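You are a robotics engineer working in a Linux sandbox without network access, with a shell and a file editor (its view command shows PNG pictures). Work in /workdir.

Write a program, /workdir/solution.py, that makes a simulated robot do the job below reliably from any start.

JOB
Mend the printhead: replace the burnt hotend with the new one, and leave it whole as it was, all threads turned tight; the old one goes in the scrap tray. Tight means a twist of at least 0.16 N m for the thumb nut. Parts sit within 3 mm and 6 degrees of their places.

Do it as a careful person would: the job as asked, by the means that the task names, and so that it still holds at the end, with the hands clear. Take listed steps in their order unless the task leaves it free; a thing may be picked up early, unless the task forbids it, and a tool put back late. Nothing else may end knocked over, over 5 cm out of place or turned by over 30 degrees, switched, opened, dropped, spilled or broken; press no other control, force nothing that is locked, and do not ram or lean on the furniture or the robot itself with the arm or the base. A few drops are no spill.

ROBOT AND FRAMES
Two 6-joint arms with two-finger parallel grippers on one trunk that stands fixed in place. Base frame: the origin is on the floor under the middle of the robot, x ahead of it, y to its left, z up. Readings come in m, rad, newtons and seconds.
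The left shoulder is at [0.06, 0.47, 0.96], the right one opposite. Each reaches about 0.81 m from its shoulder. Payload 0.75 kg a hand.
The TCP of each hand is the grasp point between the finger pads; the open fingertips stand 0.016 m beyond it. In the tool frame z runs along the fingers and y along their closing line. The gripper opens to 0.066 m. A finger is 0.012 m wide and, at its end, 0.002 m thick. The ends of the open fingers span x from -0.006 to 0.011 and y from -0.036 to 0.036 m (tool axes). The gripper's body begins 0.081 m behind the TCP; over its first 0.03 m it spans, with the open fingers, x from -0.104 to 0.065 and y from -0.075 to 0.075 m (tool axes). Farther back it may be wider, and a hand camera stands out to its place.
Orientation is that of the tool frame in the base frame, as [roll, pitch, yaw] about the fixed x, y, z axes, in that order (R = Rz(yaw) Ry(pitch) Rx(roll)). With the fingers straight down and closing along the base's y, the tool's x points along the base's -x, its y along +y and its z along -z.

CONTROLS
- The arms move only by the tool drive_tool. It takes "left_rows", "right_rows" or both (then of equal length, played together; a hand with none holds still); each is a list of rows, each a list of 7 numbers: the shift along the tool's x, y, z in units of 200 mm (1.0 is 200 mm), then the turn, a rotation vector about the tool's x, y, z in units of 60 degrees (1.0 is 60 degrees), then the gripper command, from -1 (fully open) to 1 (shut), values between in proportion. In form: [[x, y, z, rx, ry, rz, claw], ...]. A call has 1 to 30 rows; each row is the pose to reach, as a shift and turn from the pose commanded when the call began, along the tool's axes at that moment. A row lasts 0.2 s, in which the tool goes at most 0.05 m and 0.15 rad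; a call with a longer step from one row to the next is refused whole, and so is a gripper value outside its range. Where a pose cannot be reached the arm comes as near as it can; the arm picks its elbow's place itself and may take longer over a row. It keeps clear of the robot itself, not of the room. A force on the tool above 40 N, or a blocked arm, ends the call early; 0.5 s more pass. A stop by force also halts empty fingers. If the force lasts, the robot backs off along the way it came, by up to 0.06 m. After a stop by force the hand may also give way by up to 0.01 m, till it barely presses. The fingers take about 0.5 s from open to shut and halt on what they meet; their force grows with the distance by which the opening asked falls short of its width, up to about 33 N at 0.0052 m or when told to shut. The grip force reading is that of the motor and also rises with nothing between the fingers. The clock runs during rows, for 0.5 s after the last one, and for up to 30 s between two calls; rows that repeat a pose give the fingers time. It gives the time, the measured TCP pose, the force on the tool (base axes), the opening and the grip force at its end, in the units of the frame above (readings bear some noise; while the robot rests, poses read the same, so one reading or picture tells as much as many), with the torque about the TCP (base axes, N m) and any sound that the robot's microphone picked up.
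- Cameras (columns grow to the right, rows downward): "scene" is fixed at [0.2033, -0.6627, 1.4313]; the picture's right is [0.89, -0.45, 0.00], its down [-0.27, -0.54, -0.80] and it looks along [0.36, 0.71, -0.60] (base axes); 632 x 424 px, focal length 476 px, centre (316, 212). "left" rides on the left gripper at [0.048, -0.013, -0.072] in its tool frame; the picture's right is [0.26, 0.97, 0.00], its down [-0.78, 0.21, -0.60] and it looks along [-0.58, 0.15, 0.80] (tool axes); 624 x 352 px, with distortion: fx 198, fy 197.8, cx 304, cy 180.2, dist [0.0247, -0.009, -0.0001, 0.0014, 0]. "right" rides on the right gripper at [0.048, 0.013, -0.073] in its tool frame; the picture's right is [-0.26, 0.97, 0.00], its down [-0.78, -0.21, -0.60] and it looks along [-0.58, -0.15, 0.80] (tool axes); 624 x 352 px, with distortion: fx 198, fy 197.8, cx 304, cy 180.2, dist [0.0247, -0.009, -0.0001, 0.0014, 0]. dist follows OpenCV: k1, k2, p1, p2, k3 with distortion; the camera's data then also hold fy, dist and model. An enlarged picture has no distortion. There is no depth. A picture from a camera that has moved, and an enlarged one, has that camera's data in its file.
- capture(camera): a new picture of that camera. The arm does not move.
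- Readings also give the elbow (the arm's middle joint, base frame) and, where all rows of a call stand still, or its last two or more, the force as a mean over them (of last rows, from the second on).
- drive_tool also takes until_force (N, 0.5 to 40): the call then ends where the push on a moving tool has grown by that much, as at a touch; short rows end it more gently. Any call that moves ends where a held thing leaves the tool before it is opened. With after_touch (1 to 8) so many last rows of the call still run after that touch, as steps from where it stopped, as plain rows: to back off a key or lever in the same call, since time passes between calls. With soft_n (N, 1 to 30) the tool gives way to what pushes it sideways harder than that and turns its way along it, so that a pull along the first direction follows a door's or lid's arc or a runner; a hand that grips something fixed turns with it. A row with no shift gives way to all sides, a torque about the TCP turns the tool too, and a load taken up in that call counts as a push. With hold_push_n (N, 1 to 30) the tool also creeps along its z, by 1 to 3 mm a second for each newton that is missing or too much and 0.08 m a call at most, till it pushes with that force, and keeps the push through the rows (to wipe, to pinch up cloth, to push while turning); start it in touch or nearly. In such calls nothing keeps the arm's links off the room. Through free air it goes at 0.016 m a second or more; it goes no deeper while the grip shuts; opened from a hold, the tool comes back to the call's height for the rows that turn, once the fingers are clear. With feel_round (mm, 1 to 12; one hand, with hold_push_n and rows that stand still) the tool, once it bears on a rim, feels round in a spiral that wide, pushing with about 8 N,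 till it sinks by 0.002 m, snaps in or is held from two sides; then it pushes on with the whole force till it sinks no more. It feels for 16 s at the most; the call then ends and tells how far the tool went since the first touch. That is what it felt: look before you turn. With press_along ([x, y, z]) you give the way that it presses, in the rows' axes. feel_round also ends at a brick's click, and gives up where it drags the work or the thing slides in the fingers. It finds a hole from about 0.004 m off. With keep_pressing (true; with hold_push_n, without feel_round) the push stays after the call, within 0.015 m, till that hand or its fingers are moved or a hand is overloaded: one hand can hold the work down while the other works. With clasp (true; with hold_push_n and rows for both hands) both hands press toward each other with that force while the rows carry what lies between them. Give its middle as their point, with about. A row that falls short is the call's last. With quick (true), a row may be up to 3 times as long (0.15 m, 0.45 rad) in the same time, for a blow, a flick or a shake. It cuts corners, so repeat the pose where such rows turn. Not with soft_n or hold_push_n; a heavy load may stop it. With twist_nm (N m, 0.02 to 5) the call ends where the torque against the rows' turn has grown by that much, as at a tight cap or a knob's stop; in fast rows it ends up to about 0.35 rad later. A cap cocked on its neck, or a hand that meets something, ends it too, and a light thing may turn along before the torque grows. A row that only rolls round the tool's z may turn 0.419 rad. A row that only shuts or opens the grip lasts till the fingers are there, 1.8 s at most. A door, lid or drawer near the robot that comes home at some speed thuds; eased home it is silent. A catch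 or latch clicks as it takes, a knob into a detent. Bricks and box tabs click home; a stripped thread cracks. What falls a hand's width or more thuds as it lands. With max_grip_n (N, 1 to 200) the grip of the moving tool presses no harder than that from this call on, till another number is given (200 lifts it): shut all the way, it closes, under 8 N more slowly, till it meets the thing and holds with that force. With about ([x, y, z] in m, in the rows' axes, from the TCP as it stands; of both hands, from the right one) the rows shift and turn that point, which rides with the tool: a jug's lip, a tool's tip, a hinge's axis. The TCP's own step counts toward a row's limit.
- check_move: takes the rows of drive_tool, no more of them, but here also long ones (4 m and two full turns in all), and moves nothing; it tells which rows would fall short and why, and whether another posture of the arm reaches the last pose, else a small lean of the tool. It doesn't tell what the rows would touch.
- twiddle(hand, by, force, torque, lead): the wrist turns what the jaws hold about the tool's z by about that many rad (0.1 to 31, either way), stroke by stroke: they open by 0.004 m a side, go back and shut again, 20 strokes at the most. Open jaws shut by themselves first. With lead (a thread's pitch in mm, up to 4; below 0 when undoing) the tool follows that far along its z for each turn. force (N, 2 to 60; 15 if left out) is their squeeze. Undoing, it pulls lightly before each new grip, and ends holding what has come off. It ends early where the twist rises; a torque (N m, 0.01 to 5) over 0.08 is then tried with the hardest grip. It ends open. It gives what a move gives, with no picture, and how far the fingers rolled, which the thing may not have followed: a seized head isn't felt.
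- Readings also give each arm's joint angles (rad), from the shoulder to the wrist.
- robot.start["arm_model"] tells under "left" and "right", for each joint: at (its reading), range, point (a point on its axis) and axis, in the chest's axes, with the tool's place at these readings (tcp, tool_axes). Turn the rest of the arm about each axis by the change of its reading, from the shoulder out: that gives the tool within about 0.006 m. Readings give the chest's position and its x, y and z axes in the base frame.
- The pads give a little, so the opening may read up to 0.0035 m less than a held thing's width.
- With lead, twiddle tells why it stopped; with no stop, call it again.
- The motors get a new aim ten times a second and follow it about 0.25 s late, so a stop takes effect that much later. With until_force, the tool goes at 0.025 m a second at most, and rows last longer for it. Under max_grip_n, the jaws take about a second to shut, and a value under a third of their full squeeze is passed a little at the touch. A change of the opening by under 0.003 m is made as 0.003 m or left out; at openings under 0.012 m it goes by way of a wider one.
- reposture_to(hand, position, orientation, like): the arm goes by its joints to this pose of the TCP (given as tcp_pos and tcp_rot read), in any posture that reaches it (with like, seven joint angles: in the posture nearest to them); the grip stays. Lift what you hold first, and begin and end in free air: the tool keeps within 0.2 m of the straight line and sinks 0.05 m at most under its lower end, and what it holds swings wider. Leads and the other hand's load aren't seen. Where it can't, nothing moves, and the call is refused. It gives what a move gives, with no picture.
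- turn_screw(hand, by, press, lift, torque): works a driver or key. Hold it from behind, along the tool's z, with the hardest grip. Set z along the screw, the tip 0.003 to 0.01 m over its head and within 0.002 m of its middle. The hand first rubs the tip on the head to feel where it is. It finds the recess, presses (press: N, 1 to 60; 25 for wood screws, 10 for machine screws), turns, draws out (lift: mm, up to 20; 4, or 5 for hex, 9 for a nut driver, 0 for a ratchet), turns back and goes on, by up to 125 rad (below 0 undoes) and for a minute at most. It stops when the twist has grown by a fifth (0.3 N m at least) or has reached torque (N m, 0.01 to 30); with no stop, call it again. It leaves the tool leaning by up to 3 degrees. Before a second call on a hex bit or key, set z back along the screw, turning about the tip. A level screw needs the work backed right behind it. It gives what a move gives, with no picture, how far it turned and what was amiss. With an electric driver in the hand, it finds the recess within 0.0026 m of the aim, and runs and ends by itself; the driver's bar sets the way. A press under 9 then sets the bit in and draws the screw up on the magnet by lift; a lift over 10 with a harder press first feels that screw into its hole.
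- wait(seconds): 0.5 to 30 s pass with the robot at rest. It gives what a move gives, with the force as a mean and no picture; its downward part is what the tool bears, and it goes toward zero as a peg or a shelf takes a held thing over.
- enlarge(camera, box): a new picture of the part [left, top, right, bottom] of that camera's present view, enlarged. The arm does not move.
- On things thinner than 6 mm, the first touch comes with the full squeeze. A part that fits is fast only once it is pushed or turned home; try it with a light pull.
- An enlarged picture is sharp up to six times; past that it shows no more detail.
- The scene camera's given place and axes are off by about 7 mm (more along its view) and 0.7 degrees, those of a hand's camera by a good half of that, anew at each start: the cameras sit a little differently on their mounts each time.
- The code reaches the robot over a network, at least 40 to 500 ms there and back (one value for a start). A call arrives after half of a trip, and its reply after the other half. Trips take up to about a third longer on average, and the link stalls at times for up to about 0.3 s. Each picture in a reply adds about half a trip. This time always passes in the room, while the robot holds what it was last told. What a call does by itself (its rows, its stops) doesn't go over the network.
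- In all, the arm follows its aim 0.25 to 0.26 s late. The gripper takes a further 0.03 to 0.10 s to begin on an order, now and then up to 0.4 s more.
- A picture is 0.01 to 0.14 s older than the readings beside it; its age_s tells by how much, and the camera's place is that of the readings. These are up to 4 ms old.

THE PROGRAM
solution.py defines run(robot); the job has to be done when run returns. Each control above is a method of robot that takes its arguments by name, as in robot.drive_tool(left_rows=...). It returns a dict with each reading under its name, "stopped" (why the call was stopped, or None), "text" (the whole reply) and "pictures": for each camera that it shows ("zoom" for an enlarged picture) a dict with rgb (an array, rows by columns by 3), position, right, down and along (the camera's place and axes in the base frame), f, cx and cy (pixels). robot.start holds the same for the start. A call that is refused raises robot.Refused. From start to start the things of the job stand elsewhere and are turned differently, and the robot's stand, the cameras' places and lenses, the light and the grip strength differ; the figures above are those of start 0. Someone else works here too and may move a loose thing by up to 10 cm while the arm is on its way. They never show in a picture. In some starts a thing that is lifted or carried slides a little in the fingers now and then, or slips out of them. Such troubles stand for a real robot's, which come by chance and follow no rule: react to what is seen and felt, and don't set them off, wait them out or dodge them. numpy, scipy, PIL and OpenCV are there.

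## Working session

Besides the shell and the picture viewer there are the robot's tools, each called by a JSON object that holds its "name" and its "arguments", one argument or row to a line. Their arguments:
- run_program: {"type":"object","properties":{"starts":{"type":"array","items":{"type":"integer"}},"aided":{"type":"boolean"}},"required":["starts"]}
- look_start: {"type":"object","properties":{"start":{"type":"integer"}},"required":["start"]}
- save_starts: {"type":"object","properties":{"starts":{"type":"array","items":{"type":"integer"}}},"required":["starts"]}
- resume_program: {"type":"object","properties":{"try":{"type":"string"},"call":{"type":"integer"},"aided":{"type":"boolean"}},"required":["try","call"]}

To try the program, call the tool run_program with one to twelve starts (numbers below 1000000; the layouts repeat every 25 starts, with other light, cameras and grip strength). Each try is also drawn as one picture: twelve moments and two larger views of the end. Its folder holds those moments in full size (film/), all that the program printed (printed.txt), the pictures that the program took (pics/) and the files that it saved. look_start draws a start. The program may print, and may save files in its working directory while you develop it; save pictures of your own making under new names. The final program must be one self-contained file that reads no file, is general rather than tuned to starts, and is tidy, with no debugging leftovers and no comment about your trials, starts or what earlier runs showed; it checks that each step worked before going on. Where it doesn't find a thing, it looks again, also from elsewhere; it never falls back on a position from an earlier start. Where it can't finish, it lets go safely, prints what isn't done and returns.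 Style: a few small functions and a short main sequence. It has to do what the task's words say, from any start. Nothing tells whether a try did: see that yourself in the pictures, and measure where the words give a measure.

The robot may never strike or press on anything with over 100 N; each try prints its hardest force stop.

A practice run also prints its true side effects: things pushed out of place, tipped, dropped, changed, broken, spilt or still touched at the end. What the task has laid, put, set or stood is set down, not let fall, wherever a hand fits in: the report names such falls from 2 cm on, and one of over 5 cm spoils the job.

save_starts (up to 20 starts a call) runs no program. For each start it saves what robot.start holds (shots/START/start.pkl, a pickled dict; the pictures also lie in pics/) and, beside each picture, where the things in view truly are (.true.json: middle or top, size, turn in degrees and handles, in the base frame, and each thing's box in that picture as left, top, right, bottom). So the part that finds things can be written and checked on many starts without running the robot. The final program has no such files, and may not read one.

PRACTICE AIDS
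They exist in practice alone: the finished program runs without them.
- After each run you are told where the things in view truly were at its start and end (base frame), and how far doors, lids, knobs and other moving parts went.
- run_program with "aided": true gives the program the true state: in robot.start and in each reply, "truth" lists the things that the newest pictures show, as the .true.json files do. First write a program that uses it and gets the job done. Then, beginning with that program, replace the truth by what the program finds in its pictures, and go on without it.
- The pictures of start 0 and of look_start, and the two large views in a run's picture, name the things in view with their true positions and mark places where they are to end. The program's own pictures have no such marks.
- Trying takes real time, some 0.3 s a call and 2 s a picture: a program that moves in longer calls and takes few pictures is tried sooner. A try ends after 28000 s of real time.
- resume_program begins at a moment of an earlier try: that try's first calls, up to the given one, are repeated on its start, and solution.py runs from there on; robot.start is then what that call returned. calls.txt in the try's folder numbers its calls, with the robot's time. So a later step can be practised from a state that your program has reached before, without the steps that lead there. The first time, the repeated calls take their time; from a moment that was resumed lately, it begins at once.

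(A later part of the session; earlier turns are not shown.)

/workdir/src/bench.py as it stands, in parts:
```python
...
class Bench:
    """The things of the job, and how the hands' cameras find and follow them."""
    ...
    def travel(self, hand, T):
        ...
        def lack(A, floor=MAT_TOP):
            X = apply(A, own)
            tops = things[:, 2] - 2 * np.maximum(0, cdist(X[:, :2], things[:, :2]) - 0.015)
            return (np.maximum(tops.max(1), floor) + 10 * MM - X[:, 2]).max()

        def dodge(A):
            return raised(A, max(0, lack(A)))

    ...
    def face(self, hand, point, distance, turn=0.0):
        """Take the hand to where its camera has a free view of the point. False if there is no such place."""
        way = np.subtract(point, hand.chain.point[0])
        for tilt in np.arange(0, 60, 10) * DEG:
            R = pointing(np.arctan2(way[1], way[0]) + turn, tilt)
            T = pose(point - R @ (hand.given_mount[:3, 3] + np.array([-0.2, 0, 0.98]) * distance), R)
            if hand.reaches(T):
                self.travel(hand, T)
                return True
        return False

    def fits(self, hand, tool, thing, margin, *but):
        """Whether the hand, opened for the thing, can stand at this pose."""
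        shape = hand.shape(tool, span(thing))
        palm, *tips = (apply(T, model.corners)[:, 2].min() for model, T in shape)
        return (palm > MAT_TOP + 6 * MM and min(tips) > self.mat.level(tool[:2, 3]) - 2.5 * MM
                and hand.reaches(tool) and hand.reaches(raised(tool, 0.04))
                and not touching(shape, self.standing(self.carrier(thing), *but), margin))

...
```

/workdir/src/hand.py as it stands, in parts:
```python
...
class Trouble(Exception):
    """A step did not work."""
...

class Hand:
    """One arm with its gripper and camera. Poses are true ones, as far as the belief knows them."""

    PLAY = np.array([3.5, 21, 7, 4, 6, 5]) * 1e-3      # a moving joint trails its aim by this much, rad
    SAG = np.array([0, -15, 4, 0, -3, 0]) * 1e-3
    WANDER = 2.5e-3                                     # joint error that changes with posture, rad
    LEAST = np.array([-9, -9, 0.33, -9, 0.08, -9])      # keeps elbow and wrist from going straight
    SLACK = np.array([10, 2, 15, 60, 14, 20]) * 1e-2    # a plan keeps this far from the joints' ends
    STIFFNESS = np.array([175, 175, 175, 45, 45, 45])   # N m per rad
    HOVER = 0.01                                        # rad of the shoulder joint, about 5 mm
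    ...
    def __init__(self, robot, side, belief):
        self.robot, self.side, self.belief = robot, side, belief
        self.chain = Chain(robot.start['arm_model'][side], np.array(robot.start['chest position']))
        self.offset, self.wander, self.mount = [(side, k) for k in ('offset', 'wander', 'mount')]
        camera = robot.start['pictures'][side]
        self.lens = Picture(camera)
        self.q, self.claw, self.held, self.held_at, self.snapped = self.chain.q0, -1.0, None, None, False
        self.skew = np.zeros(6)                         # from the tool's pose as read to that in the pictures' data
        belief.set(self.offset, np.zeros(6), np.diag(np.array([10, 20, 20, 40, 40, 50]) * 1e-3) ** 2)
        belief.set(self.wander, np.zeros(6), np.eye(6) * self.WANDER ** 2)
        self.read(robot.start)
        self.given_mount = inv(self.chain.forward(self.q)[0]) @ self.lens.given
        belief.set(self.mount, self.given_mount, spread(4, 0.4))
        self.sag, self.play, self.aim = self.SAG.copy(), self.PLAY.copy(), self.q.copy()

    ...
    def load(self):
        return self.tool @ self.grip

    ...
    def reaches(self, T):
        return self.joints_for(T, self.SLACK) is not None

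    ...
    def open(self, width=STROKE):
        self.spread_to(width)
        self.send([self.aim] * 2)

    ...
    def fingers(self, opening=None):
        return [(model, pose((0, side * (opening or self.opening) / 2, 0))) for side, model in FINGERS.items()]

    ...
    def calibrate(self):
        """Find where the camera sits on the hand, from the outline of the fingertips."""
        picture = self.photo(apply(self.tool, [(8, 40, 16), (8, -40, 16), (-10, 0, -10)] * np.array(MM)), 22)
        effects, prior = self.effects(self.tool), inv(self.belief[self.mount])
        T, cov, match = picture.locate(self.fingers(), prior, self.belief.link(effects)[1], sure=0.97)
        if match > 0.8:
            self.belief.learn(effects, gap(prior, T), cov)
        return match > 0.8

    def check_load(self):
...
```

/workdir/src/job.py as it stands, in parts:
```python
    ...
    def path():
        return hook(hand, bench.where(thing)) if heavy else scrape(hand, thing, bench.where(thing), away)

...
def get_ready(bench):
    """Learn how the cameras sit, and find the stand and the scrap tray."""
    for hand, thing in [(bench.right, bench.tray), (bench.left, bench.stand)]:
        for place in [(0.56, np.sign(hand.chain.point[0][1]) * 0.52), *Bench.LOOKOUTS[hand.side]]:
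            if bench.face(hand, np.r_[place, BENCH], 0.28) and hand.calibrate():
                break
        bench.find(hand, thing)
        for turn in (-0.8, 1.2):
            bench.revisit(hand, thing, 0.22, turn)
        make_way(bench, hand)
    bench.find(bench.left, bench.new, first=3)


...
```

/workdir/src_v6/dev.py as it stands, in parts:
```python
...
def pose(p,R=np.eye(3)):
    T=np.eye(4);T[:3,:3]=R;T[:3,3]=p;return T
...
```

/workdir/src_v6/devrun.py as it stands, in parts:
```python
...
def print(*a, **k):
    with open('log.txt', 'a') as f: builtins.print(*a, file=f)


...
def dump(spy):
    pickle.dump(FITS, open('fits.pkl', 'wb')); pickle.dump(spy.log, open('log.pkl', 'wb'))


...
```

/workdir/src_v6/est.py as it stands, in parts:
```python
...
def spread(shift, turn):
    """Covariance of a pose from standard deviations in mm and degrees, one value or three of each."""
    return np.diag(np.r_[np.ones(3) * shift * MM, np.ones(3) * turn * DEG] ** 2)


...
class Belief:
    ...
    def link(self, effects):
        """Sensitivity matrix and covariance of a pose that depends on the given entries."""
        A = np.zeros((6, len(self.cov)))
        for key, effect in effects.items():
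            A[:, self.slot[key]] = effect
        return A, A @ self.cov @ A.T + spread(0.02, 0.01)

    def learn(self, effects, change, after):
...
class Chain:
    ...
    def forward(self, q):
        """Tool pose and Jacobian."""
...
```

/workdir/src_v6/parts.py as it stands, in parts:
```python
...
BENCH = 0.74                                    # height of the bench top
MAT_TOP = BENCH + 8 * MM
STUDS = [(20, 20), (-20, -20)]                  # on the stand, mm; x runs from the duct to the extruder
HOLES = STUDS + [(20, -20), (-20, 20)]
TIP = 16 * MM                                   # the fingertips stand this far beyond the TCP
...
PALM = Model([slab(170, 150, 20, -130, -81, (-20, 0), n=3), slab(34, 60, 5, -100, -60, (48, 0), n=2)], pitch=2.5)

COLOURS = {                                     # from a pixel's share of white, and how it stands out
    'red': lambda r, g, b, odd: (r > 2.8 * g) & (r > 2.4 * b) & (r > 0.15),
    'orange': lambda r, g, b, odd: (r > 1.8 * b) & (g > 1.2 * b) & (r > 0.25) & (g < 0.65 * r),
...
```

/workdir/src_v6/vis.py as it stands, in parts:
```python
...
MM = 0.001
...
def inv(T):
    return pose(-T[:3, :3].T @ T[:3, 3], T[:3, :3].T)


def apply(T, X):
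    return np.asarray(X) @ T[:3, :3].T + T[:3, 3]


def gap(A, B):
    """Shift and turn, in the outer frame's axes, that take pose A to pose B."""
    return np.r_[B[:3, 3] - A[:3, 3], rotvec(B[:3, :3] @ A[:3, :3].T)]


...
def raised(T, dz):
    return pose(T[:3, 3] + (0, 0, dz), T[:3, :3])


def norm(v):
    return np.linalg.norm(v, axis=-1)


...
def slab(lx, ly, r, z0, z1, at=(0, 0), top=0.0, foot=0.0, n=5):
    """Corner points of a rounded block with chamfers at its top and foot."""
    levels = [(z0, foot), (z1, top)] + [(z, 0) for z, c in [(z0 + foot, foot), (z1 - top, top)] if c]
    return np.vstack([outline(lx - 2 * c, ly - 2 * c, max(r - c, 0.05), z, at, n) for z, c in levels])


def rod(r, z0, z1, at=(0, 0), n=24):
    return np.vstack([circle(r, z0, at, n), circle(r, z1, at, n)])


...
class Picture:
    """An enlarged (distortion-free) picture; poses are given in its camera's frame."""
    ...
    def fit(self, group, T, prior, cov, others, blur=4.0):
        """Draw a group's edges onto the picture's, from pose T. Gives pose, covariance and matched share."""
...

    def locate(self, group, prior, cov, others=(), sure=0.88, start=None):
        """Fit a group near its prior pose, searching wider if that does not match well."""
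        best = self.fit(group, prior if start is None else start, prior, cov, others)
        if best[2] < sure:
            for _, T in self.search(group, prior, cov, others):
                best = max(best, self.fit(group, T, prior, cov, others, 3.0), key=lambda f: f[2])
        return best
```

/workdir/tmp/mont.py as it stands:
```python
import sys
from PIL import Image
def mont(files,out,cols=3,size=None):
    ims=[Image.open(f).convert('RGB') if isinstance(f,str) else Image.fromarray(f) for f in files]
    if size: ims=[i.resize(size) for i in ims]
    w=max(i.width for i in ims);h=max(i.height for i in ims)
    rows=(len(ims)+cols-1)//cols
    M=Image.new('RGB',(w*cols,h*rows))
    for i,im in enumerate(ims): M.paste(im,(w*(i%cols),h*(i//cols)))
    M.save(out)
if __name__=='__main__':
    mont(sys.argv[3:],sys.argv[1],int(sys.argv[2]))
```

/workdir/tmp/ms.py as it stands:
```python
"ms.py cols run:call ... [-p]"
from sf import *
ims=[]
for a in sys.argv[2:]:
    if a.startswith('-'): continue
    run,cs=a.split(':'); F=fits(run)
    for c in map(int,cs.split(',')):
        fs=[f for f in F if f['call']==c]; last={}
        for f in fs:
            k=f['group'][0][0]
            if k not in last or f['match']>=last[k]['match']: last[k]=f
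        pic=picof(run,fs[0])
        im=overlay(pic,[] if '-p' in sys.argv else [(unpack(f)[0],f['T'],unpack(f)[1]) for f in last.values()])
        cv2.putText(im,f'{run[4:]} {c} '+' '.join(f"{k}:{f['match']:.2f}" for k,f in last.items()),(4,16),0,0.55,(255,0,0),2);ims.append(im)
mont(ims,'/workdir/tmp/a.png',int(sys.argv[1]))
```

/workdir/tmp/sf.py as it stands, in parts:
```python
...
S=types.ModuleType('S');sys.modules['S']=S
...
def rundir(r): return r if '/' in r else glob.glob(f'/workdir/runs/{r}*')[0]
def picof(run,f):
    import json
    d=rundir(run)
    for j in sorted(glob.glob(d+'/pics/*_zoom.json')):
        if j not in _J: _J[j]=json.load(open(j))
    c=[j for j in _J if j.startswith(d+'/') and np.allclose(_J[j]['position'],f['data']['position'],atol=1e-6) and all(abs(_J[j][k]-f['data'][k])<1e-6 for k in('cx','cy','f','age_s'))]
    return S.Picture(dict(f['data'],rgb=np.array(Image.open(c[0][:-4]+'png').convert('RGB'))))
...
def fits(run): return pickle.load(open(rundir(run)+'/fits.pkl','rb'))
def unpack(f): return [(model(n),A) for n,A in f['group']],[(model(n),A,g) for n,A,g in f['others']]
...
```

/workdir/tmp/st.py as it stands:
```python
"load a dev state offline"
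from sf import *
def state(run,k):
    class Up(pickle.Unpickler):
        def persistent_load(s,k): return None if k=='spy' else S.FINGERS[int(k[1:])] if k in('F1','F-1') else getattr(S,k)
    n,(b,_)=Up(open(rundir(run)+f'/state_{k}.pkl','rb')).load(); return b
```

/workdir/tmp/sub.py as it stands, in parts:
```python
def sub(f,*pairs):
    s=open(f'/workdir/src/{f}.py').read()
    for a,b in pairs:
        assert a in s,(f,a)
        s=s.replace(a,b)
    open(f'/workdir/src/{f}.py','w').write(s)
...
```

```bash
cd /workdir/tmp && python3 ms.py 2 040_start34:12,14,16,2 040_start33:2,4; cat sf.py
```

```text
"show fits: sf.py run cols call..."
import sys,pickle,glob,re
sys.path[:0]=['/workdir','/workdir/tmp']
import numpy as np,cv2
from PIL import Image
import types
S=types.ModuleType('S');sys.modules['S']=S
exec(''.join(open(f'/workdir/src/{f}.py').read() for f in('vis','est','parts','hand','bench','job')),S.__dict__)
from mont import mont
np.set_printoptions(precision=2,suppress=True,linewidth=200)
def model(n): return S.FINGERS[int(n[1:])] if n in('F1','F-1') else getattr(S,n)
def rundir(r): return r if '/' in r else glob.glob(f'/workdir/runs/{r}*')[0]
def picof(run,f):
    import json
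    d=rundir(run)
    for j in sorted(glob.glob(d+'/pics/*_zoom.json')):
        if j not in _J: _J[j]=json.load(open(j))
    c=[j for j in _J if j.startswith(d+'/') and np.allclose(_J[j]['position'],f['data']['position'],atol=1e-6) and all(abs(_J[j][k]-f['data'][k])<1e-6 for k in('cx','cy','f','age_s'))]
    return S.Picture(dict(f['data'],rgb=np.array(Image.open(c[0][:-4]+'png').convert('RGB'))))
_J={}
def fits(run): return pickle.load(open(rundir(run)+'/fits.pkl','rb'))
def unpack(f): return [(model(n),A) for n,A in f['group']],[(model(n),A,g) for n,A,g in f['others']]
def overlay(pic,items,scale=1,g=0.75):
    im=cv2.resize((255*(pic.rgb/255.)**g).astype(np.uint8),None,fx=scale,fy=scale,interpolation=cv2.INTER_CUBIC)
    for k,(grp,T,oth) in enumerate(items):
        P,t,w=pic.showing(grp,T,oth)
        for p in (pic.project(S.apply(T,P[w>0]))+0.5)*scale-0.5:
            cv2.circle(im,tuple(np.round(p*16).astype(int)),10,[(0,255,255),(255,0,255),(0,255,0)][k%3],-1,cv2.LINE_AA,4)
    return im
def show(run,calls,cols=3,scale=1,plain=False):
    F=fits(run);ims=[]
    for c in calls:
        fs=[f for f in F if f['call']==c]
        last={}
        for f in fs:
            k=f['group'][0][0]
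            if k not in last or f['match']>=last[k]['match']: last[k]=f
        pic=picof(run,fs[0])
        im=overlay(pic,[] if plain else [(unpack(f)[0],f['T'],unpack(f)[1]) for f in last.values()],scale)
        cv2.putText(im,f'{c} '+' '.join(f"{k}:{f['match']:.2f}" for k,f in last.items()),(4,16),0,0.55,(255,0,0),2);ims.append(im)
    mont(ims,'/workdir/tmp/a.png',cols)
if __name__=='__main__':
    a=[x for x in sys.argv[1:] if not x.startswith('-')]
    show(a[0],[int(x) for x in a[2:]],int(a[1]),1.5 if '-b' in sys.argv else 1,'-p' in sys.argv)
def shots(run): return pickle.load(open(rundir(run)+'/shots.pkl','rb'))
```

View /workdir/tmp/a.png

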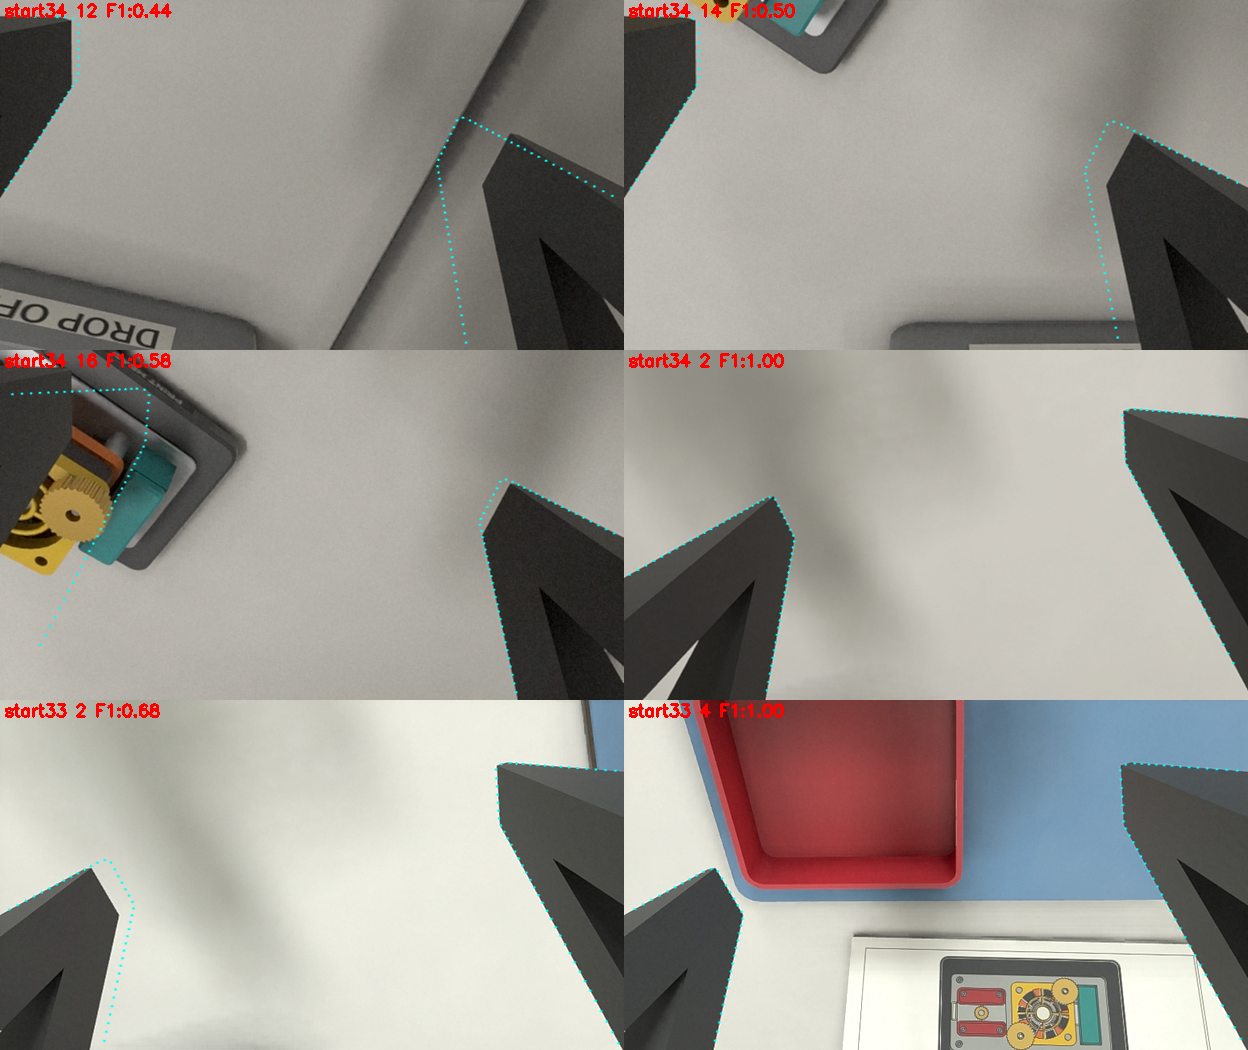

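```bash
cd /workdir/tmp && cat > cal.py <<'E'
from sf import *
import time
rng=np.random.default_rng(1)
for d in sorted(glob.glob('/workdir/runs/0[34][09]_start*')):
    try: F=fits(d)
    except Exception: continue
    for f in F:
        if f['group'][0][0] not in('F1','F-1'): continue
        pic=picof(d,f); g,_=unpack(f); out=[]
        best=(0,None)
        for blur in (16,32,64):
            T,c,m=pic.fit(g,f['prior'],f['prior'],f['cov'],(),blur)
            T,c,m=pic.fit(g,T,f['prior'],f['cov'],(),4)
            out.append(round(m,2)); best=max(best,(m,T),key=lambda x:x[0])
        dd=S.gap(f['prior'],best[1]); cam=S.inv(best[1])[:3,3]-S.inv(f['prior'])[:3,3]
        print(d[-8:],f['call'],round(f['match'],2),out,'cam shift',cam*1e3,'turn',dd[3:]/S.DEG)
E
python3 cal.py
```

```text
_start11 2 1.0 [1.0, 1.0, 1.0] cam shift [-4.95 -0.73  6.03] turn [-0.12  0.14 -0.07]
_start11 12 0.99 [0.99, 0.99, 0.99] cam shift [ 3.49 -0.38 -2.2 ] turn [ 0.04 -0.01  0.11]
_start17 2 1.0 [0.89, 0.89, 0.89] cam shift [-4.39  2.69  3.17] turn [ 0.01 -0.51  0.69]
_start17 12 1.0 [1.0, 1.0, 1.0] cam shift [0.2  0.06 9.25] turn [-0.05 -0.11  0.01]
_start18 2 0.99 [0.69, 0.87, 0.99] cam shift [ 0.87  3.78 -9.87] turn [ 0.11 -0.03  0.21]
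_start18 12 1.0 [0.56, 1.0, 1.0] cam shift [-2.37  1.77 -4.75] turn [ 0.13 -0.2   0.36]
_start19 2 1.0 [1.0, 1.0, 1.0] cam shift [0.55 2.29 1.67] turn [-0.18  0.12 -0.18]
_start19 12 0.97 [0.97, 0.97, 0.97] cam shift [ 0.86  2.29 -5.54] turn [ 0.01 -0.11  0.4 ]
_start20 2 1.0 [1.0, 1.0, 1.0] cam shift [-4.24 -0.52  2.77] turn [ 0.1   0.21 -0.08]
_start20 12 1.0 [1.0, 1.0, 1.0] cam shift [-3.53  0.19 -0.31] turn [ 0.26  0.   -0.19]
_start21 2 0.99 [0.99, 0.99, 0.99] cam shift [-2.57 -0.71 -1.2 ] turn [0.12 0.06 0.01]
_start21 12 1.0 [0.9, 1.0, 1.0] cam shift [-0.47 -3.71 -2.41] turn [-0.1  -0.07  0.31]
_start22 2 1.0 [0.59, 1.0, 1.0] cam shift [-1.31  1.57 -6.33] turn [-0.12  0.06 -0.17]
_start22 12 0.99 [0.99, 0.99, 0.99] cam shift [ 5.16  0.41 -5.67] turn [-0.07 -0.08 -0.04]
_start23 2 1.0 [1.0, 1.0, 1.0] cam shift [-1.99  2.9   1.52] turn [-0.04  0.2  -0.32]
_start23 12 1.0 [1.0, 1.0, 1.0] cam shift [ 0.5  -1.11 -2.21] turn [-0.16  0.08  0.12]
_start24 2 1.0 [0.67, 1.0, 1.0] cam shift [ 5.4   3.02 -0.35] turn [-0.16 -0.05  0.29]
_start24 12 1.0 [0.56, 1.0, 1.0] cam shift [ -1.1   -1.26 -10.66] turn [ 0.16 -0.01  0.44]
9_start8 2 0.99 [0.99, 0.99, 0.99] cam shift [ 3.89 -1.12 -2.52] turn [ 0.05  0.25 -0.22]
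9_start8 12 1.0 [1.0, 1.0, 1.0] cam shift [ 2.49 -2.54  0.87] turn [ 0.08 -0.13  0.03]
_start25 2 1.0 [1.0, 1.0, 1.0] cam shift [-2.6  -0.72  4.62] turn [ 0.05  0.2  -0.23]
_start25 12 1.0 [1.0, 1.0, 1.0] cam shift [ 1.04  0.49 -2.21] turn [-0.26 -0.15  0.24]
_start26 2 1.0 [0.25, 1.0, 1.0] cam shift [ 1.94 -5.35  4.48] turn [-0.08  0.34 -0.15]
_start26 12 0.99 [0.99, 0.99, 0.99] cam shift [-3.31 -3.92  4.03] turn [-0.04 -0.13  0.36]
_start27 2 1.0 [1.0, 1.0, 1.0] cam shift [ 0.56 -2.75 -3.45] turn [-0.02  0.32 -0.41]
_start27 12 1.0 [1.0, 1.0, 1.0] cam shift [-1.47 -0.75 -2.42] turn [-0.  -0.2 -0. ]
_start28 2 1.0 [1.0, 1.0, 1.0] cam shift [-1.01  2.64  2.01] turn [-0.08 -0.   -0.34]
_start28 12 1.0 [0.64, 1.0, 1.0] cam shift [-3.19 -3.59 -1.19] turn [-0.05  0.06 -0.18]
_start29 2 1.0 [1.0, 1.0, 1.0] cam shift [ 0.82 -1.    0.21] turn [-0.09  0.24 -0.11]
_start29 12 0.99 [0.85, 0.99, 0.99] cam shift [ 5.05 -1.5  -5.56] turn [ 0.07 -0.23  0.21]
_start30 2 1.0 [1.0, 1.0, 1.0] cam shift [ 2.74 -0.92 -3.81] turn [-0.    0.13  0.21]
_start30 12 1.0 [1.0, 1.0, 1.0] cam shift [ 1.18  1.44 -0.22] turn [ 0.13 -0.07  0.08]
_start31 2 1.0 [0.71, 0.7, 1.0] cam shift [ 3.2   3.48 -5.76] turn [-0.08  0.11  0.09]
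_start31 12 1.0 [0.63, 1.0, 1.0] cam shift [ 1.2   4.57 -5.98] turn [-0.13  0.03 -0.18]
_start32 2 1.0 [0.57, 1.0, 1.0] cam shift [-4.57  4.1  -1.12] turn [ 0.13  0.   -0.22]
_start32 14 1.0 [1.0, 1.0, 1.0] cam shift [ 1.21 -0.62  5.02] turn [-0.11 -0.1   0.22]
_start33 2 0.68 [0.69, 1.0, 0.69] cam shift [-4.99  1.43 10.26] turn [ 0.08 -0.01 -0.36]
_start33 4 1.0 [0.73, 0.74, 0.74] cam shift [-3.45  0.2   5.3 ] turn [-0.06 -0.17  0.22]
_start33 14 1.0 [1.0, 1.0, 1.0] cam shift [2.94 1.54 0.88] turn [ 0.   -0.23 -0.32]
_start34 2 1.0 [1.0, 1.0, 1.0] cam shift [ 0.29 -2.38 -3.86] turn [0.16 0.07 0.12]
_start34 12 0.44 [0.36, 0.38, 0.41] cam shift [-4.7   0.6  -2.83] turn [ 0.02 -0.04 -0.06]
_start34 14 0.5 [0.37, 0.36, 0.4] cam shift [-4.91  0.74 -2.41] turn [ 0.03 -0.06  0.03]
_start34 16 0.58 [0.53, 0.53, 0.53] cam shift [-2.69 -0.3  -1.2 ] turn [ 0.08  0.03 -0.3 ]
_start34 18 0.43 [0.38, 0.39, 0.39] cam shift [-4.96  0.94 -2.05] turn [ 0.03 -0.02 -0.08]
_start34 20 0.44 [0.37, 0.37, 0.39] cam shift [-4.95  0.93 -2.  ] turn [ 0.02 -0.02 -0.09]
_start34 22 0.46 [0.38, 0.38, 0.43] cam shift [-4.62  0.72 -2.64] turn [ 0.03  0.03 -0.15]
_start35 2 1.0 [1.0, 1.0, 1.0] cam shift [ 3.42 -0.07 -0.05] turn [ 0.04  0.17 -0.25]
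_start35 12 1.0 [1.0, 1.0, 1.0] cam shift [ 5.04  2.31 -1.38] turn [ 0.12 -0.29 -0.28]
_start36 2 1.0 [1.0, 1.0, 1.0] cam shift [ 4.55 -5.19  0.29] turn [-0.28  0.14 -0.19]
_start36 12 1.0 [1.0, 1.0, 1.0] cam shift [ 1.23 -1.65  3.  ] turn [-0.34 -0.08  0.48]
```

```bash
cd /workdir/tmp && cat > cal.py <<'E'
from sf import *
import time,itertools
rng=np.random.default_rng(1); MM=1e-3
def cal(pic,g,prior,cov):
    fits=(pic.fit(g,S.pose(shift)@prior,prior,cov,(),24) for shift in itertools.product(*np.outer((5,5,12),(0,1,-1))*MM))
    return pic.fit(g,max(fits,key=lambda f:f[2])[0],prior,cov,())
bad=0;n=0
for d in sorted(glob.glob('/workdir/runs/0[34][09]_start*')):
    try: F=fits(d)
    except Exception: continue
    for f in F:
        if f['group'][0][0] not in('F1','F-1'): continue
        pic=picof(d,f); g,_=unpack(f); t=time.time()
        T,c,m=cal(pic,g,f['prior'],f['cov']); t=time.time()-t
        ms=[]
        for k in range(3):
            prior=S.pose(rng.normal(size=3)*(4.5,4.5,9)*MM)@T
            T2,_,m2=cal(pic,g,prior,f['cov']); ms.append((round(m2,2),round(float(S.norm(S.gap(T,T2)[:3]))*1e3,1))); n+=1; bad+=m2<0.9
        print(d[-8:],f['call'],round(f['match'],2),round(m,2),(S.gap(f['prior'],T)[:3]*1e3).round(1),ms,round(t,1))
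print(bad,n)
E
python3 cal.py | tail -32
```

```text
9_start8 12 1.0 1.0 [1.6 2.8 1.1] [(1.0, 0.0), (1.0, 0.0), (1.0, 0.0)] 0.2
_start25 2 1.0 1.0 [ 0.3  0.5 -5.3] [(1.0, 0.1), (0.5, 14.1), (1.0, 0.1)] 0.3
_start25 12 1.0 1.0 [-1.  -0.2  2.3] [(1.0, 0.0), (1.0, 0.0), (1.0, 0.0)] 0.2
_start26 2 1.0 1.0 [ 6.2  3.2 -3.3] [(0.45, 14.7), (1.0, 0.0), (1.0, 0.1)] 0.2
_start26 12 0.99 0.99 [ 4.5  0.7 -4.5] [(0.99, 0.1), (0.99, 0.1), (0.99, 0.1)] 0.3
_start27 2 1.0 1.0 [ 3.3 -2.2  2.7] [(1.0, 0.1), (1.0, 0.0), (1.0, 0.1)] 0.3
_start27 12 1.0 1.0 [ 0.8 -2.4  1.2] [(1.0, 0.0), (1.0, 0.0), (0.75, 20.7)] 0.3
_start28 2 1.0 1.0 [-2.8  1.1 -1.8] [(1.0, 0.1), (1.0, 0.0), (1.0, 0.0)] 0.3
_start28 12 1.0 1.0 [ 4.4 -2.4 -0.3] [(1.0, 0.0), (1.0, 0.0), (1.0, 0.0)] 0.2
_start29 2 1.0 1.0 [1.5 0.7 0.2] [(1.0, 0.0), (1.0, 0.0), (1.0, 0.1)] 0.3
_start29 12 0.99 0.99 [-0.2  0.8  7.6] [(0.99, 0.1), (0.99, 0.0), (0.99, 0.1)] 0.3
_start30 2 1.0 1.0 [ 1.8 -0.3  4.5] [(0.74, 20.6), (0.72, 7.5), (1.0, 0.1)] 0.3
_start30 12 1.0 1.0 [-1.8  0.3  0.6] [(1.0, 0.0), (1.0, 0.0), (1.0, 0.0)] 0.3
_start31 2 1.0 1.0 [-2.3 -0.1  7. ] [(1.0, 0.1), (1.0, 0.0), (1.0, 0.0)] 0.3
_start31 12 1.0 1.0 [-4.7 -3.4  4.8] [(1.0, 0.0), (1.0, 0.0), (1.0, 0.0)] 0.3
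_start32 2 1.0 1.0 [-5.2 -3.5 -1.1] [(1.0, 0.0), (1.0, 0.0), (1.0, 0.0)] 0.3
_start32 14 1.0 1.0 [ 0.2  4.2 -3.2] [(1.0, 0.0), (1.0, 0.0), (1.0, 0.0)] 0.3
_start33 2 0.68 1.0 [ -2.7   2.4 -10.9] [(1.0, 0.1), (1.0, 0.0), (1.0, 0.0)] 0.3
_start33 4 1.0 1.0 [ -2.7   2.4 -10.9] [(1.0, 0.1), (0.59, 16.8), (1.0, 0.0)] 0.2
_start33 14 1.0 1.0 [-2.6  2.5  0.7] [(1.0, 0.0), (1.0, 0.1), (1.0, 0.0)] 0.3
_start34 2 1.0 1.0 [ 2.5 -2.8  2.9] [(1.0, 0.0), (1.0, 0.0), (1.0, 0.0)] 0.3
_start34 12 0.44 0.42 [-0.4 -4.8 -4.2] [(1.0, 12.8), (0.44, 8.3), (0.52, 10.4)] 0.3
_start34 14 0.5 0.39 [ 0.5 -5.4 -1. ] [(1.0, 16.1), (1.0, 16.1), (0.41, 8.0)] 0.3
_start34 16 0.58 0.58 [-1.3 -4.1 -7.3] [(0.79, 7.2), (0.54, 2.6), (0.98, 9.4)] 0.3
_start34 18 0.43 0.4 [ 0.3 -5.3 -1.4] [(1.0, 15.8), (1.0, 15.8), (1.0, 15.8)] 0.3
_start34 20 0.44 0.39 [ 0.3 -5.2 -1.5] [(1.0, 15.6), (0.46, 9.5), (1.0, 15.6)] 0.3
_start34 22 0.46 0.4 [ 0.1 -5.1 -2.1] [(0.42, 2.9), (1.0, 15.0), (0.5, 9.3)] 0.3
_start35 2 1.0 1.0 [1.2 2.5 2. ] [(1.0, 0.0), (1.0, 0.1), (1.0, 0.0)] 0.3
_start35 12 1.0 1.0 [-4.   2.4  3.6] [(1.0, 0.1), (1.0, 0.1), (1.0, 0.1)] 0.3
_start36 2 1.0 1.0 [6.4 3.  1.6] [(1.0, 0.0), (1.0, 0.0), (1.0, 0.0)] 0.3
_start36 12 1.0 1.0 [ 1.2  3.6 -1.5] [(1.0, 0.0), (1.0, 0.1), (0.53, 13.8)] 0.3
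19 150
```

```bash
cd /workdir/tmp && sed -i 's/^    fits=(pic.fit.*/    fits=(pic.fit(g,S.pose(shift)@prior,prior,cov,(),int(sys.argv[1])) for shift in np.random.default_rng(0).normal(size=(int(sys.argv[2]),3))*(6,6,11)*MM)/' cal.py && for a in "24 150" "48 150" "64 60"; do (python3 cal.py $a > "cal_${a// /_}.txt" &) ; done; sleep 240; nproc; tail -n 11 cal_*.txt
```

```text
2
==> cal_24_150.txt <==

==> cal_48_150.txt <==

==> cal_64_60.txt <==
```

```bash
cd /workdir/tmp && cat > w4.py <<'E'
from st import *
for run,k,calls in (('040_start27',3,(109,112,114,115)),('040_start25',5,(159,161,162,163)),('039_start23',6,(164,166,167)),('039_start23',3,(109,111,112))):
    b=state(run,k); h=b.left
    for n,name,kw,r in pickle.load(open(rundir(run)+'/log.pkl','rb')):
        if n in calls and name=='drive_tool':
            q=np.array(r['left_joint angles'])[h.chain.index]; T=h.chain.forward(q+h.error)[0]
            print(run,n,T[:3,3]*1e3,'palm',S.apply(T,S.PALM.corners)[:,1].max().round(4),'knob',S.apply(T,(-0.104,0,-0.15))[1].round(4),r['left_wrist_force'])
E
python3 w4.py; sleep 200; tail -n 11 cal_*.txt
```

```text
040_start27 109 [531.97 532.07 794.27] palm 0.6409 knob 0.6357 [-4.0, -0.7, -2.3]
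040_start27 112 [536.16 532.95 790.49] palm 0.6411 knob 0.6356 [2.6, -14.0, 6.3]
040_start27 114 [536.51 533.19 771.56] palm 0.6422 knob 0.6364 [-1.6, -15.2, 5.1]
040_start27 115 [540.14 533.   798.04] palm 0.6417 knob 0.6357 [-0.4, -1.7, -1.8]
040_start25 159 [480.14 534.24 781.83] palm 0.6447 knob 0.6385 [-0.8, -13.2, 5.9]
040_start25 161 [481.63 534.28 760.87] palm 0.6454 knob 0.6394 [3.0, -17.0, 8.6]
040_start25 162 [481.65 534.02 760.46] palm 0.6453 knob 0.6392 [7.0, -15.5, 6.6]
040_start25 163 [481.38 532.46 783.64] palm 0.6448 knob 0.6389 [5.0, -0.6, -0.7]
039_start23 164 [610.24 547.16 796.25] palm 0.6673 knob 0.6372 [-6.8, -8.5, 2.1]
039_start23 166 [613.92 547.48 777.86] palm 0.6673 knob 0.6362 [9.3, -7.6, 3.4]
039_start23 167 [613.07 547.36 777.86] palm 0.6673 knob 0.6357 [-4.6, -7.6, 0.2]
039_start23 109 [499.93 546.16 777.12] palm 0.6665 knob 0.6362 [-2.3, -4.2, 0.3]
039_start23 111 [500.31 543.85 758.37] palm 0.6657 knob 0.637 [-9.0, -8.7, 2.6]
039_start23 112 [501.1  543.99 758.81] palm 0.6657 knob 0.6373 [-4.5, -7.4, 0.4]
==> cal_24_150.txt <==

==> cal_48_150.txt <==

==> cal_64_60.txt <==
_start34 12 0.44 0.42 [ 0.2 -5.2 -2. ] [(1.0, 15.1), (0.38, 9.8), (0.5, 12.5)] 1.4
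_start34 14 0.5 0.39 [ 0.4 -5.4 -1.1] [(1.0, 16.1), (1.0, 16.1), (0.42, 8.1)] 1.7
_start34 16 0.58 0.5 [ 1.  -2.9 -0.6] [(0.54, 0.1), (0.56, 15.4), (0.55, 2.8)] 1.7
_start34 18 0.43 0.4 [ 0.2 -5.2 -1.8] [(1.0, 15.3), (0.43, 2.7), (1.0, 15.3)] 1.7
_start34 20 0.44 0.39 [ 0.3 -5.2 -1.5] [(1.0, 15.6), (0.46, 9.5), (1.0, 15.6)] 1.7
_start34 22 0.46 0.43 [ 0.5 -5.4 -0.7] [(0.42, 3.5), (1.0, 16.5), (0.48, 10.4)] 1.6
_start35 2 1.0 1.0 [1.2 2.5 2. ] [(1.0, 0.0), (1.0, 0.1), (1.0, 0.0)] 1.7
_start35 12 1.0 1.0 [-4.   2.4  3.6] [(1.0, 0.1), (1.0, 0.1), (1.0, 0.1)] 1.4
_start36 2 1.0 1.0 [6.4 3.  1.6] [(1.0, 0.0), (1.0, 0.0), (1.0, 0.0)] 1.7
_start36 12 1.0 1.0 [ 1.2  3.6 -1.5] [(1.0, 0.0), (1.0, 0.1), (0.51, 16.9)] 1.5
31 150
```

```bash
cd /workdir/tmp && pkill -f cal.py; cat > cal.py <<'E'
from sf import *
import time,itertools,os
MM=1e-3
if not os.path.exists('calpics.pkl'):
    P=[]
    for d in sorted(glob.glob('/workdir/runs/0[34][09]_start*')):
        try: F=fits(d)
        except Exception: continue
        for f in F:
            if f['group'][0][0] in('F1','F-1'): P.append((d[-8:],f,dict(f['data'],rgb=picof(d,f).rgb)))
    pickle.dump(P,open('calpics.pkl','wb'))
P=pickle.load(open('calpics.pkl','rb'))
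def cal(pic,g,prior,cov,blur,sh,loose):
    fits=(pic.fit(g,S.pose(shift)@prior,prior,loose,(),blur) for shift in itertools.product(*np.outer(sh,(0,1,-1))*MM))
    return pic.fit(g,max(fits,key=lambda f:f[2])[0],prior,cov,())
for blur,sh,loose in [(24,(5,5,12),S.spread(100,0.4)),(48,(5,5,12),S.spread(100,0.4)),(16,(5,5,12),S.spread(100,0.4))]:
    bad=0;n=0; rng=np.random.default_rng(1); first=[]
    for d,f,data in P:
        pic=S.Picture(data); g,_=unpack(f)
        T,c,m=cal(pic,g,f['prior'],f['cov'],blur,sh,loose)
        if m<0.95 or 'start34' in d: first.append((d,f['call'],round(m,2),(S.gap(f['prior'],T)[:3]*1e3).round(1)))
        for k in range(2):
            prior=S.pose(rng.normal(size=3)*(4.5,4.5,9)*MM)@T
            T2,_,m2=cal(pic,g,prior,f['cov'],blur,sh,loose); n+=1; bad+=m2<0.9
    print(blur,sh,bad,n,*first,sep='\n  ',flush=True)
E
OMP_NUM_THREADS=1 OPENBLAS_NUM_THREADS=1 python3 cal.py
```

```text
24
  (5, 5, 12)
  1
  100
  ('_start34', 2, 1.0, array([ 2.5, -2.8,  2.9]))
  ('_start34', 12, 1.0, array([ -3.8,  -2.4, -16.3]))
  ('_start34', 14, 1.0, array([ -3.8,  -2.4, -16.3]))
  ('_start34', 16, 0.98, array([ -3.8,  -2.4, -16.2]))
  ('_start34', 18, 1.0, array([ -3.8,  -2.4, -16.3]))
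  ('_start34', 20, 1.0, array([ -3.8,  -2.4, -16.3]))
  ('_start34', 22, 1.0, array([ -3.8,  -2.4, -16.3]))
48
  (5, 5, 12)
  0
  100
  ('_start34', 2, 1.0, array([ 2.5, -2.8,  2.9]))
  ('_start34', 12, 1.0, array([ -3.8,  -2.4, -16.3]))
  ('_start34', 14, 1.0, array([ -3.8,  -2.4, -16.3]))
  ('_start34', 16, 0.98, array([ -3.8,  -2.4, -16.2]))
  ('_start34', 18, 1.0, array([ -3.8,  -2.4, -16.3]))
  ('_start34', 20, 1.0, array([ -3.8,  -2.4, -16.3]))
  ('_start34', 22, 1.0, array([ -3.8,  -2.4, -16.3]))
16
  (5, 5, 12)
  3
  100
  ('_start34', 2, 1.0, array([ 2.5, -2.8,  2.9]))
  ('_start34', 12, 1.0, array([ -3.8,  -2.4, -16.3]))
  ('_start34', 14, 1.0, array([ -3.8,  -2.4, -16.3]))
  ('_start34', 16, 0.98, array([ -3.8,  -2.4, -16.2]))
  ('_start34', 18, 1.0, array([ -3.8,  -2.4, -16.3]))
  ('_start34', 20, 1.0, array([ -3.8,  -2.4, -16.3]))
  ('_start34', 22, 1.0, array([ -3.8,  -2.4, -16.3]))
```

```bash
cd /workdir && cp -r src src_v7 && cat tmp/sub.py && PYTHONPATH=tmp python3 - <<'E'
from sub import *
sub('parts',("MAT_TOP = BENCH + 8 * MM\n","MAT_TOP = BENCH + 8 * MM\nWALL = 0.625                                    # the hands keep to this side of the wall at the bench's left end\n"),
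 ("\nCOLOURS = {","BULK = np.vstack([slab(170, 150, 40, -170, -81, (-20, 0)), rod(50, -250, -170)]) * MM       # of hand and wrist\n\nCOLOURS = {"))
sub('hand',("self.given_mount, spread(4, 0.4))","self.given_mount, spread(6, 0.4))"),
("""(-10, 0, -10)] * np.array(MM)), 22)
        effects, prior = self.effects(self.tool), inv(self.belief[self.mount])
        T, cov, match = picture.locate(self.fingers(), prior, self.belief.link(effects)[1], sure=0.97)
        if match > 0.8:
            self.belief.learn(effects, gap(prior, T), cov)
        return match > 0.8
""","""(-10, 0, -10)] * np.array(MM)), 30)
        effects, prior = self.effects(self.tool), inv(self.belief[self.mount])
        rough = max((picture.fit(self.fingers(), pose(shift) @ prior, prior, spread(100, 0.4), (), 48)
                     for shift in itertools.product(*np.outer((5, 5, 12), (0, MM, -MM)))), key=lambda fit: fit[2])
        T, cov, match = picture.locate(self.fingers(), prior, self.belief.link(effects)[1], start=rough[0])
        if match > 0.9:
            self.belief.learn(effects, gap(prior, T), cov)
        return match > 0.9
"""),
("""class Hand:
""","""def off_wall(T):
    \"\"\"Tool pose T, shifted as far as it takes to keep the hand off the wall.\"\"\"
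    return pose((0, min(0, WALL - apply(T, BULK)[:, 1].max()), 0)) @ T


class Hand:
"""))
sub('vis',("others=(), sure=0.88, start=None):","others=(), start=None):"),("if best[2] < sure:","if best[2] < 0.88:"))
sub('bench',("            return raised(A, max(0, lack(A)))","            return raised(off_wall(A), max(0, lack(off_wall(A))))"),
("T = pose(point - R @ (hand.given_mount[:3, 3] + np.array([-0.2, 0, 0.98]) * distance), R)","T = off_wall(pose(point - R @ (hand.given_mount[:3, 3] + np.array([-0.2, 0, 0.98]) * distance), R))"),
("                and hand.reaches(tool) and hand.reaches(raised(tool, 0.04))","                and apply(tool, BULK)[:, 1].max() < WALL and hand.reaches(tool) and hand.reaches(raised(tool, 0.04))"))
sub('job',("""        for place in [(0.56, np.sign(hand.chain.point[0][1]) * 0.52), *Bench.LOOKOUTS[hand.side]]:
            if bench.face(hand, np.r_[place, BENCH], 0.28) and hand.calibrate():
                break
""","""        places = [(0.56, np.sign(hand.chain.point[0][1]) * 0.52), *Bench.LOOKOUTS[hand.side]]
        if not any(bench.face(hand, np.r_[place, BENCH], 0.28) and hand.calibrate() for place in places):
            raise Trouble(f'the {hand.side} camera does not show the fingertips')
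"""))
E
grep -n "sure=" src/*.py | grep -v "src/x"; cd tmp; export OMP_NUM_THREADS=1 OPENBLAS_NUM_THREADS=1; timeout 550 python3 mock.py 2>&1 | cut -c1-260
```

```text
def sub(f,*pairs):
    s=open(f'/workdir/src/{f}.py').read()
    for a,b in pairs:
        assert a in s,(f,a)
        s=s.replace(a,b)
    open(f'/workdir/src/{f}.py','w').write(s)
def cut(f,a,b,new):
    s=open(f'/workdir/src/{f}.py').read()
    i=s.index(a);j=s.index(b,i+1) if b else len(s)
    open(f'/workdir/src/{f}.py','w').write(s[:i]+new+s[j:])
0 [0.48 0.37] (43, 49) (49, 48) (59, 38) (45, 23) (57, 49) (58, 32) (48, 6) [48.  6.] r tilt 25 az 0 [66.  5.] l tilt 45 az 244 [53. 19.] l tilt 0 az 0 526 214 15.3
1 [0.56 0.35] (43, 36) (46, 40) (49, 47) (45, 29) (58, 47) (50, 23) (49, 6) [49.  6.] r tilt 25 az 0 [66.  6.] l tilt 45 az 244 [49. 11.] l tilt 0 az 0 525 215 24.3
2 no truth
3 [0.49 0.31] (43, 41) (49, 43) (59, 37) (45, 48) (57, 45) (54, 20) (49, 6) [49.  6.] r tilt 25 az 356 [66.  5.] l tilt 45 az 244 [49. 10.] l tilt 0 az 0 524 214 23.7
4 [0.46 0.29] (43, 40) (50, 40) (57, 32) (46, 46) (58, 24) (56, 38) (48, 6) [48.  6.] r tilt 25 az 0 [65.  4.] l tilt 45 az 244 [48.  8.] l tilt 0 az 0 526 215 23.1
5 [0.57 0.29] (45, 34) (46, 29) (49, 41) (57, 41) (51, 49) (46, 25) (49, 6) [49.  6.] r tilt 30 az 0 [66.  7.] l tilt 45 az 244 [49. 10.] l tilt 0 az 0 529 215 19.7
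6 [0.5  0.31] (45, 42) (52, 42) (46, 49) (60, 34) (60, 43) (61, 28) (48, 6) [48.  6.] r tilt 25 az 0 [65.  4.] l tilt 45 az 244 [48.  8.] l tilt 0 az 0 527 215 23.9
7 [0.58 0.32] (47, 37) (47, 32) (51, 43) (45, 24) (61, 44) (54, 48) (49, 6) [49.  6.] r tilt 30 az 0 [67.  9.] l tilt 35 az 240 [49. 13.] l tilt 0 az 0 531 216 13.7
8 [0.57 0.37] (45, 35) (45, 40) (49, 47) (49, 29) (57, 51) (52, 24) (47, 6) [47.  6.] r tilt 25 az 0 [64.  2.] l tilt 50 az 244 [47. 16.] l tilt 0 az 0 543 217 14.8
9 [0.51 0.31] (43, 40) (47, 43) (56, 43) (58, 22) (50, 50) (61, 37) (49, 6) [49.  6.] r tilt 30 az 0 [66.  6.] l tilt 45 az 244 [49. 10.] l tilt 0 az 0 526 215 22.8
10 [0.53 0.28] (44, 39) (43, 30) (52, 41) (60, 40) (48, 49) (64, 32) (47, 6) [47.  6.] r tilt 25 az 0 [64.  3.] l tilt 45 az 240 [47.  6.] l tilt 0 az 0 525 215 18.7
11 [0.51 0.36] (43, 45) (43, 30) (50, 50) (45, 23) (61, 42) (58, 47) (48, 6) [48.  6.] r tilt 25 az 0 [65.  4.] l tilt 45 az 244 [50. 17.] l tilt 0 az 0 533 216 12.8
12 [0.47 0.37] (43, 49) (49, 47) (57, 32) (45, 22) (57, 47) (58, 38) (47, 6) [47.  6.] r tilt 25 az 0 [65.  5.] l tilt 40 az 244 [53. 19.] l tilt 0 az 0 524 214 11.9
13 [0.5 0.3] (45, 41) (51, 41) (46, 48) (58, 41) (62, 33) (61, 27) (48, 6) [48.  6.] r tilt 25 az 0 [65.  4.] l tilt 45 az 244 [48.  8.] l tilt 0 az 0 526 215 19.4
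14 [0.49 0.31] (43, 41) (49, 43) (58, 40) (45, 48) (61, 33) (53, 20) (49, 6) [49.  6.] r tilt 30 az 0 [66.  5.] l tilt 45 az 244 [49.  9.] l tilt 0 az 0 529 215 23.2
15 [0.48 0.41] (54, 49) (43, 51) (59, 45) (45, 26) (56, 30) (62, 39) (48, 6) [48.  6.] r tilt 25 az 0 [65.  3.] l tilt 45 az 240 [47. 17.] l tilt 0 az 0 544 217 12.0
16 [0.53 0.4 ] (43, 50) (43, 32) (51, 52) (47, 25) (64, 41) (59, 50) (49, 6) [49.  6.] r tilt 30 az 0 [66.  4.] l tilt 50 az 244 [51. 18.] l tilt 0 az 0 535 216 14.0
17 [0.51 0.3 ] (43, 38) (43, 22) (50, 43) (59, 37) (63, 31) (45, 47) (49, 6) [49.  6.] r tilt 25 az 0 [66.  6.] l tilt 40 az 240 [49.  9.] l tilt 0 az 0 524 214 21.8
18 [0.56 0.36] (44, 39) (48, 42) (50, 49) (46, 25) (60, 48) (54, 23) (47, 6) [47.  6.] r tilt 25 az 0 [65.  3.] l tilt 45 az 240 [47. 16.] l tilt 0 az 0 541 217 21.8
19 [0.58 0.39] (46, 44) (45, 39) (52, 49) (45, 31) (52, 25) (61, 50) (47, 6) [47.  6.] r tilt 25 az 0 [64.  4.] l tilt 40 az 240 [47. 17.] l tilt 0 az 0 540 217 13.0
20 [0.52 0.29] (49, 41) (43, 37) (57, 41) (46, 47) (63, 30) (56, 47) (48, 6) [48.  6.] r tilt 25 az 0 [65.  4.] l tilt 45 az 244 [48.  8.] l tilt 0 az 0 527 215 19.1
21 [0.59 0.29] (47, 34) (48, 29) (52, 41) (45, 23) (62, 41) (45, 45) (48, 6) [48.  6.] r tilt 25 az 0 [65.  5.] l tilt 40 az 244 [48.  9.] l tilt 0 az 0 524 214 21.0
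22 [0.56 0.38] (44, 36) (45, 41) (48, 30) (50, 48) (59, 51) (56, 25) (48, 6) [48.  6.] r tilt 25 az 0 [66.  5.] l tilt 45 az 244 [48. 19.] l tilt 0 az 0 534 216 16.9
23 [0.58 0.46] (45, 48) (45, 43) (47, 36) (54, 31) (64, 34) (45, 30) (47, 6) [47.  6.] r tilt 25 az 0 [64.  6.] l tilt 35 az 244 [47. 20.] l tilt 0 az 0 546 218 14.5
24 [0.51 0.35] (43, 44) (43, 29) (50, 49) (45, 23) (60, 43) (54, 23) (48, 6) [48.  6.] r tilt 25 az 0 [65.  6.] l tilt 40 az 244 [48. 10.] l tilt 0 az 0 524 214 16.8
```

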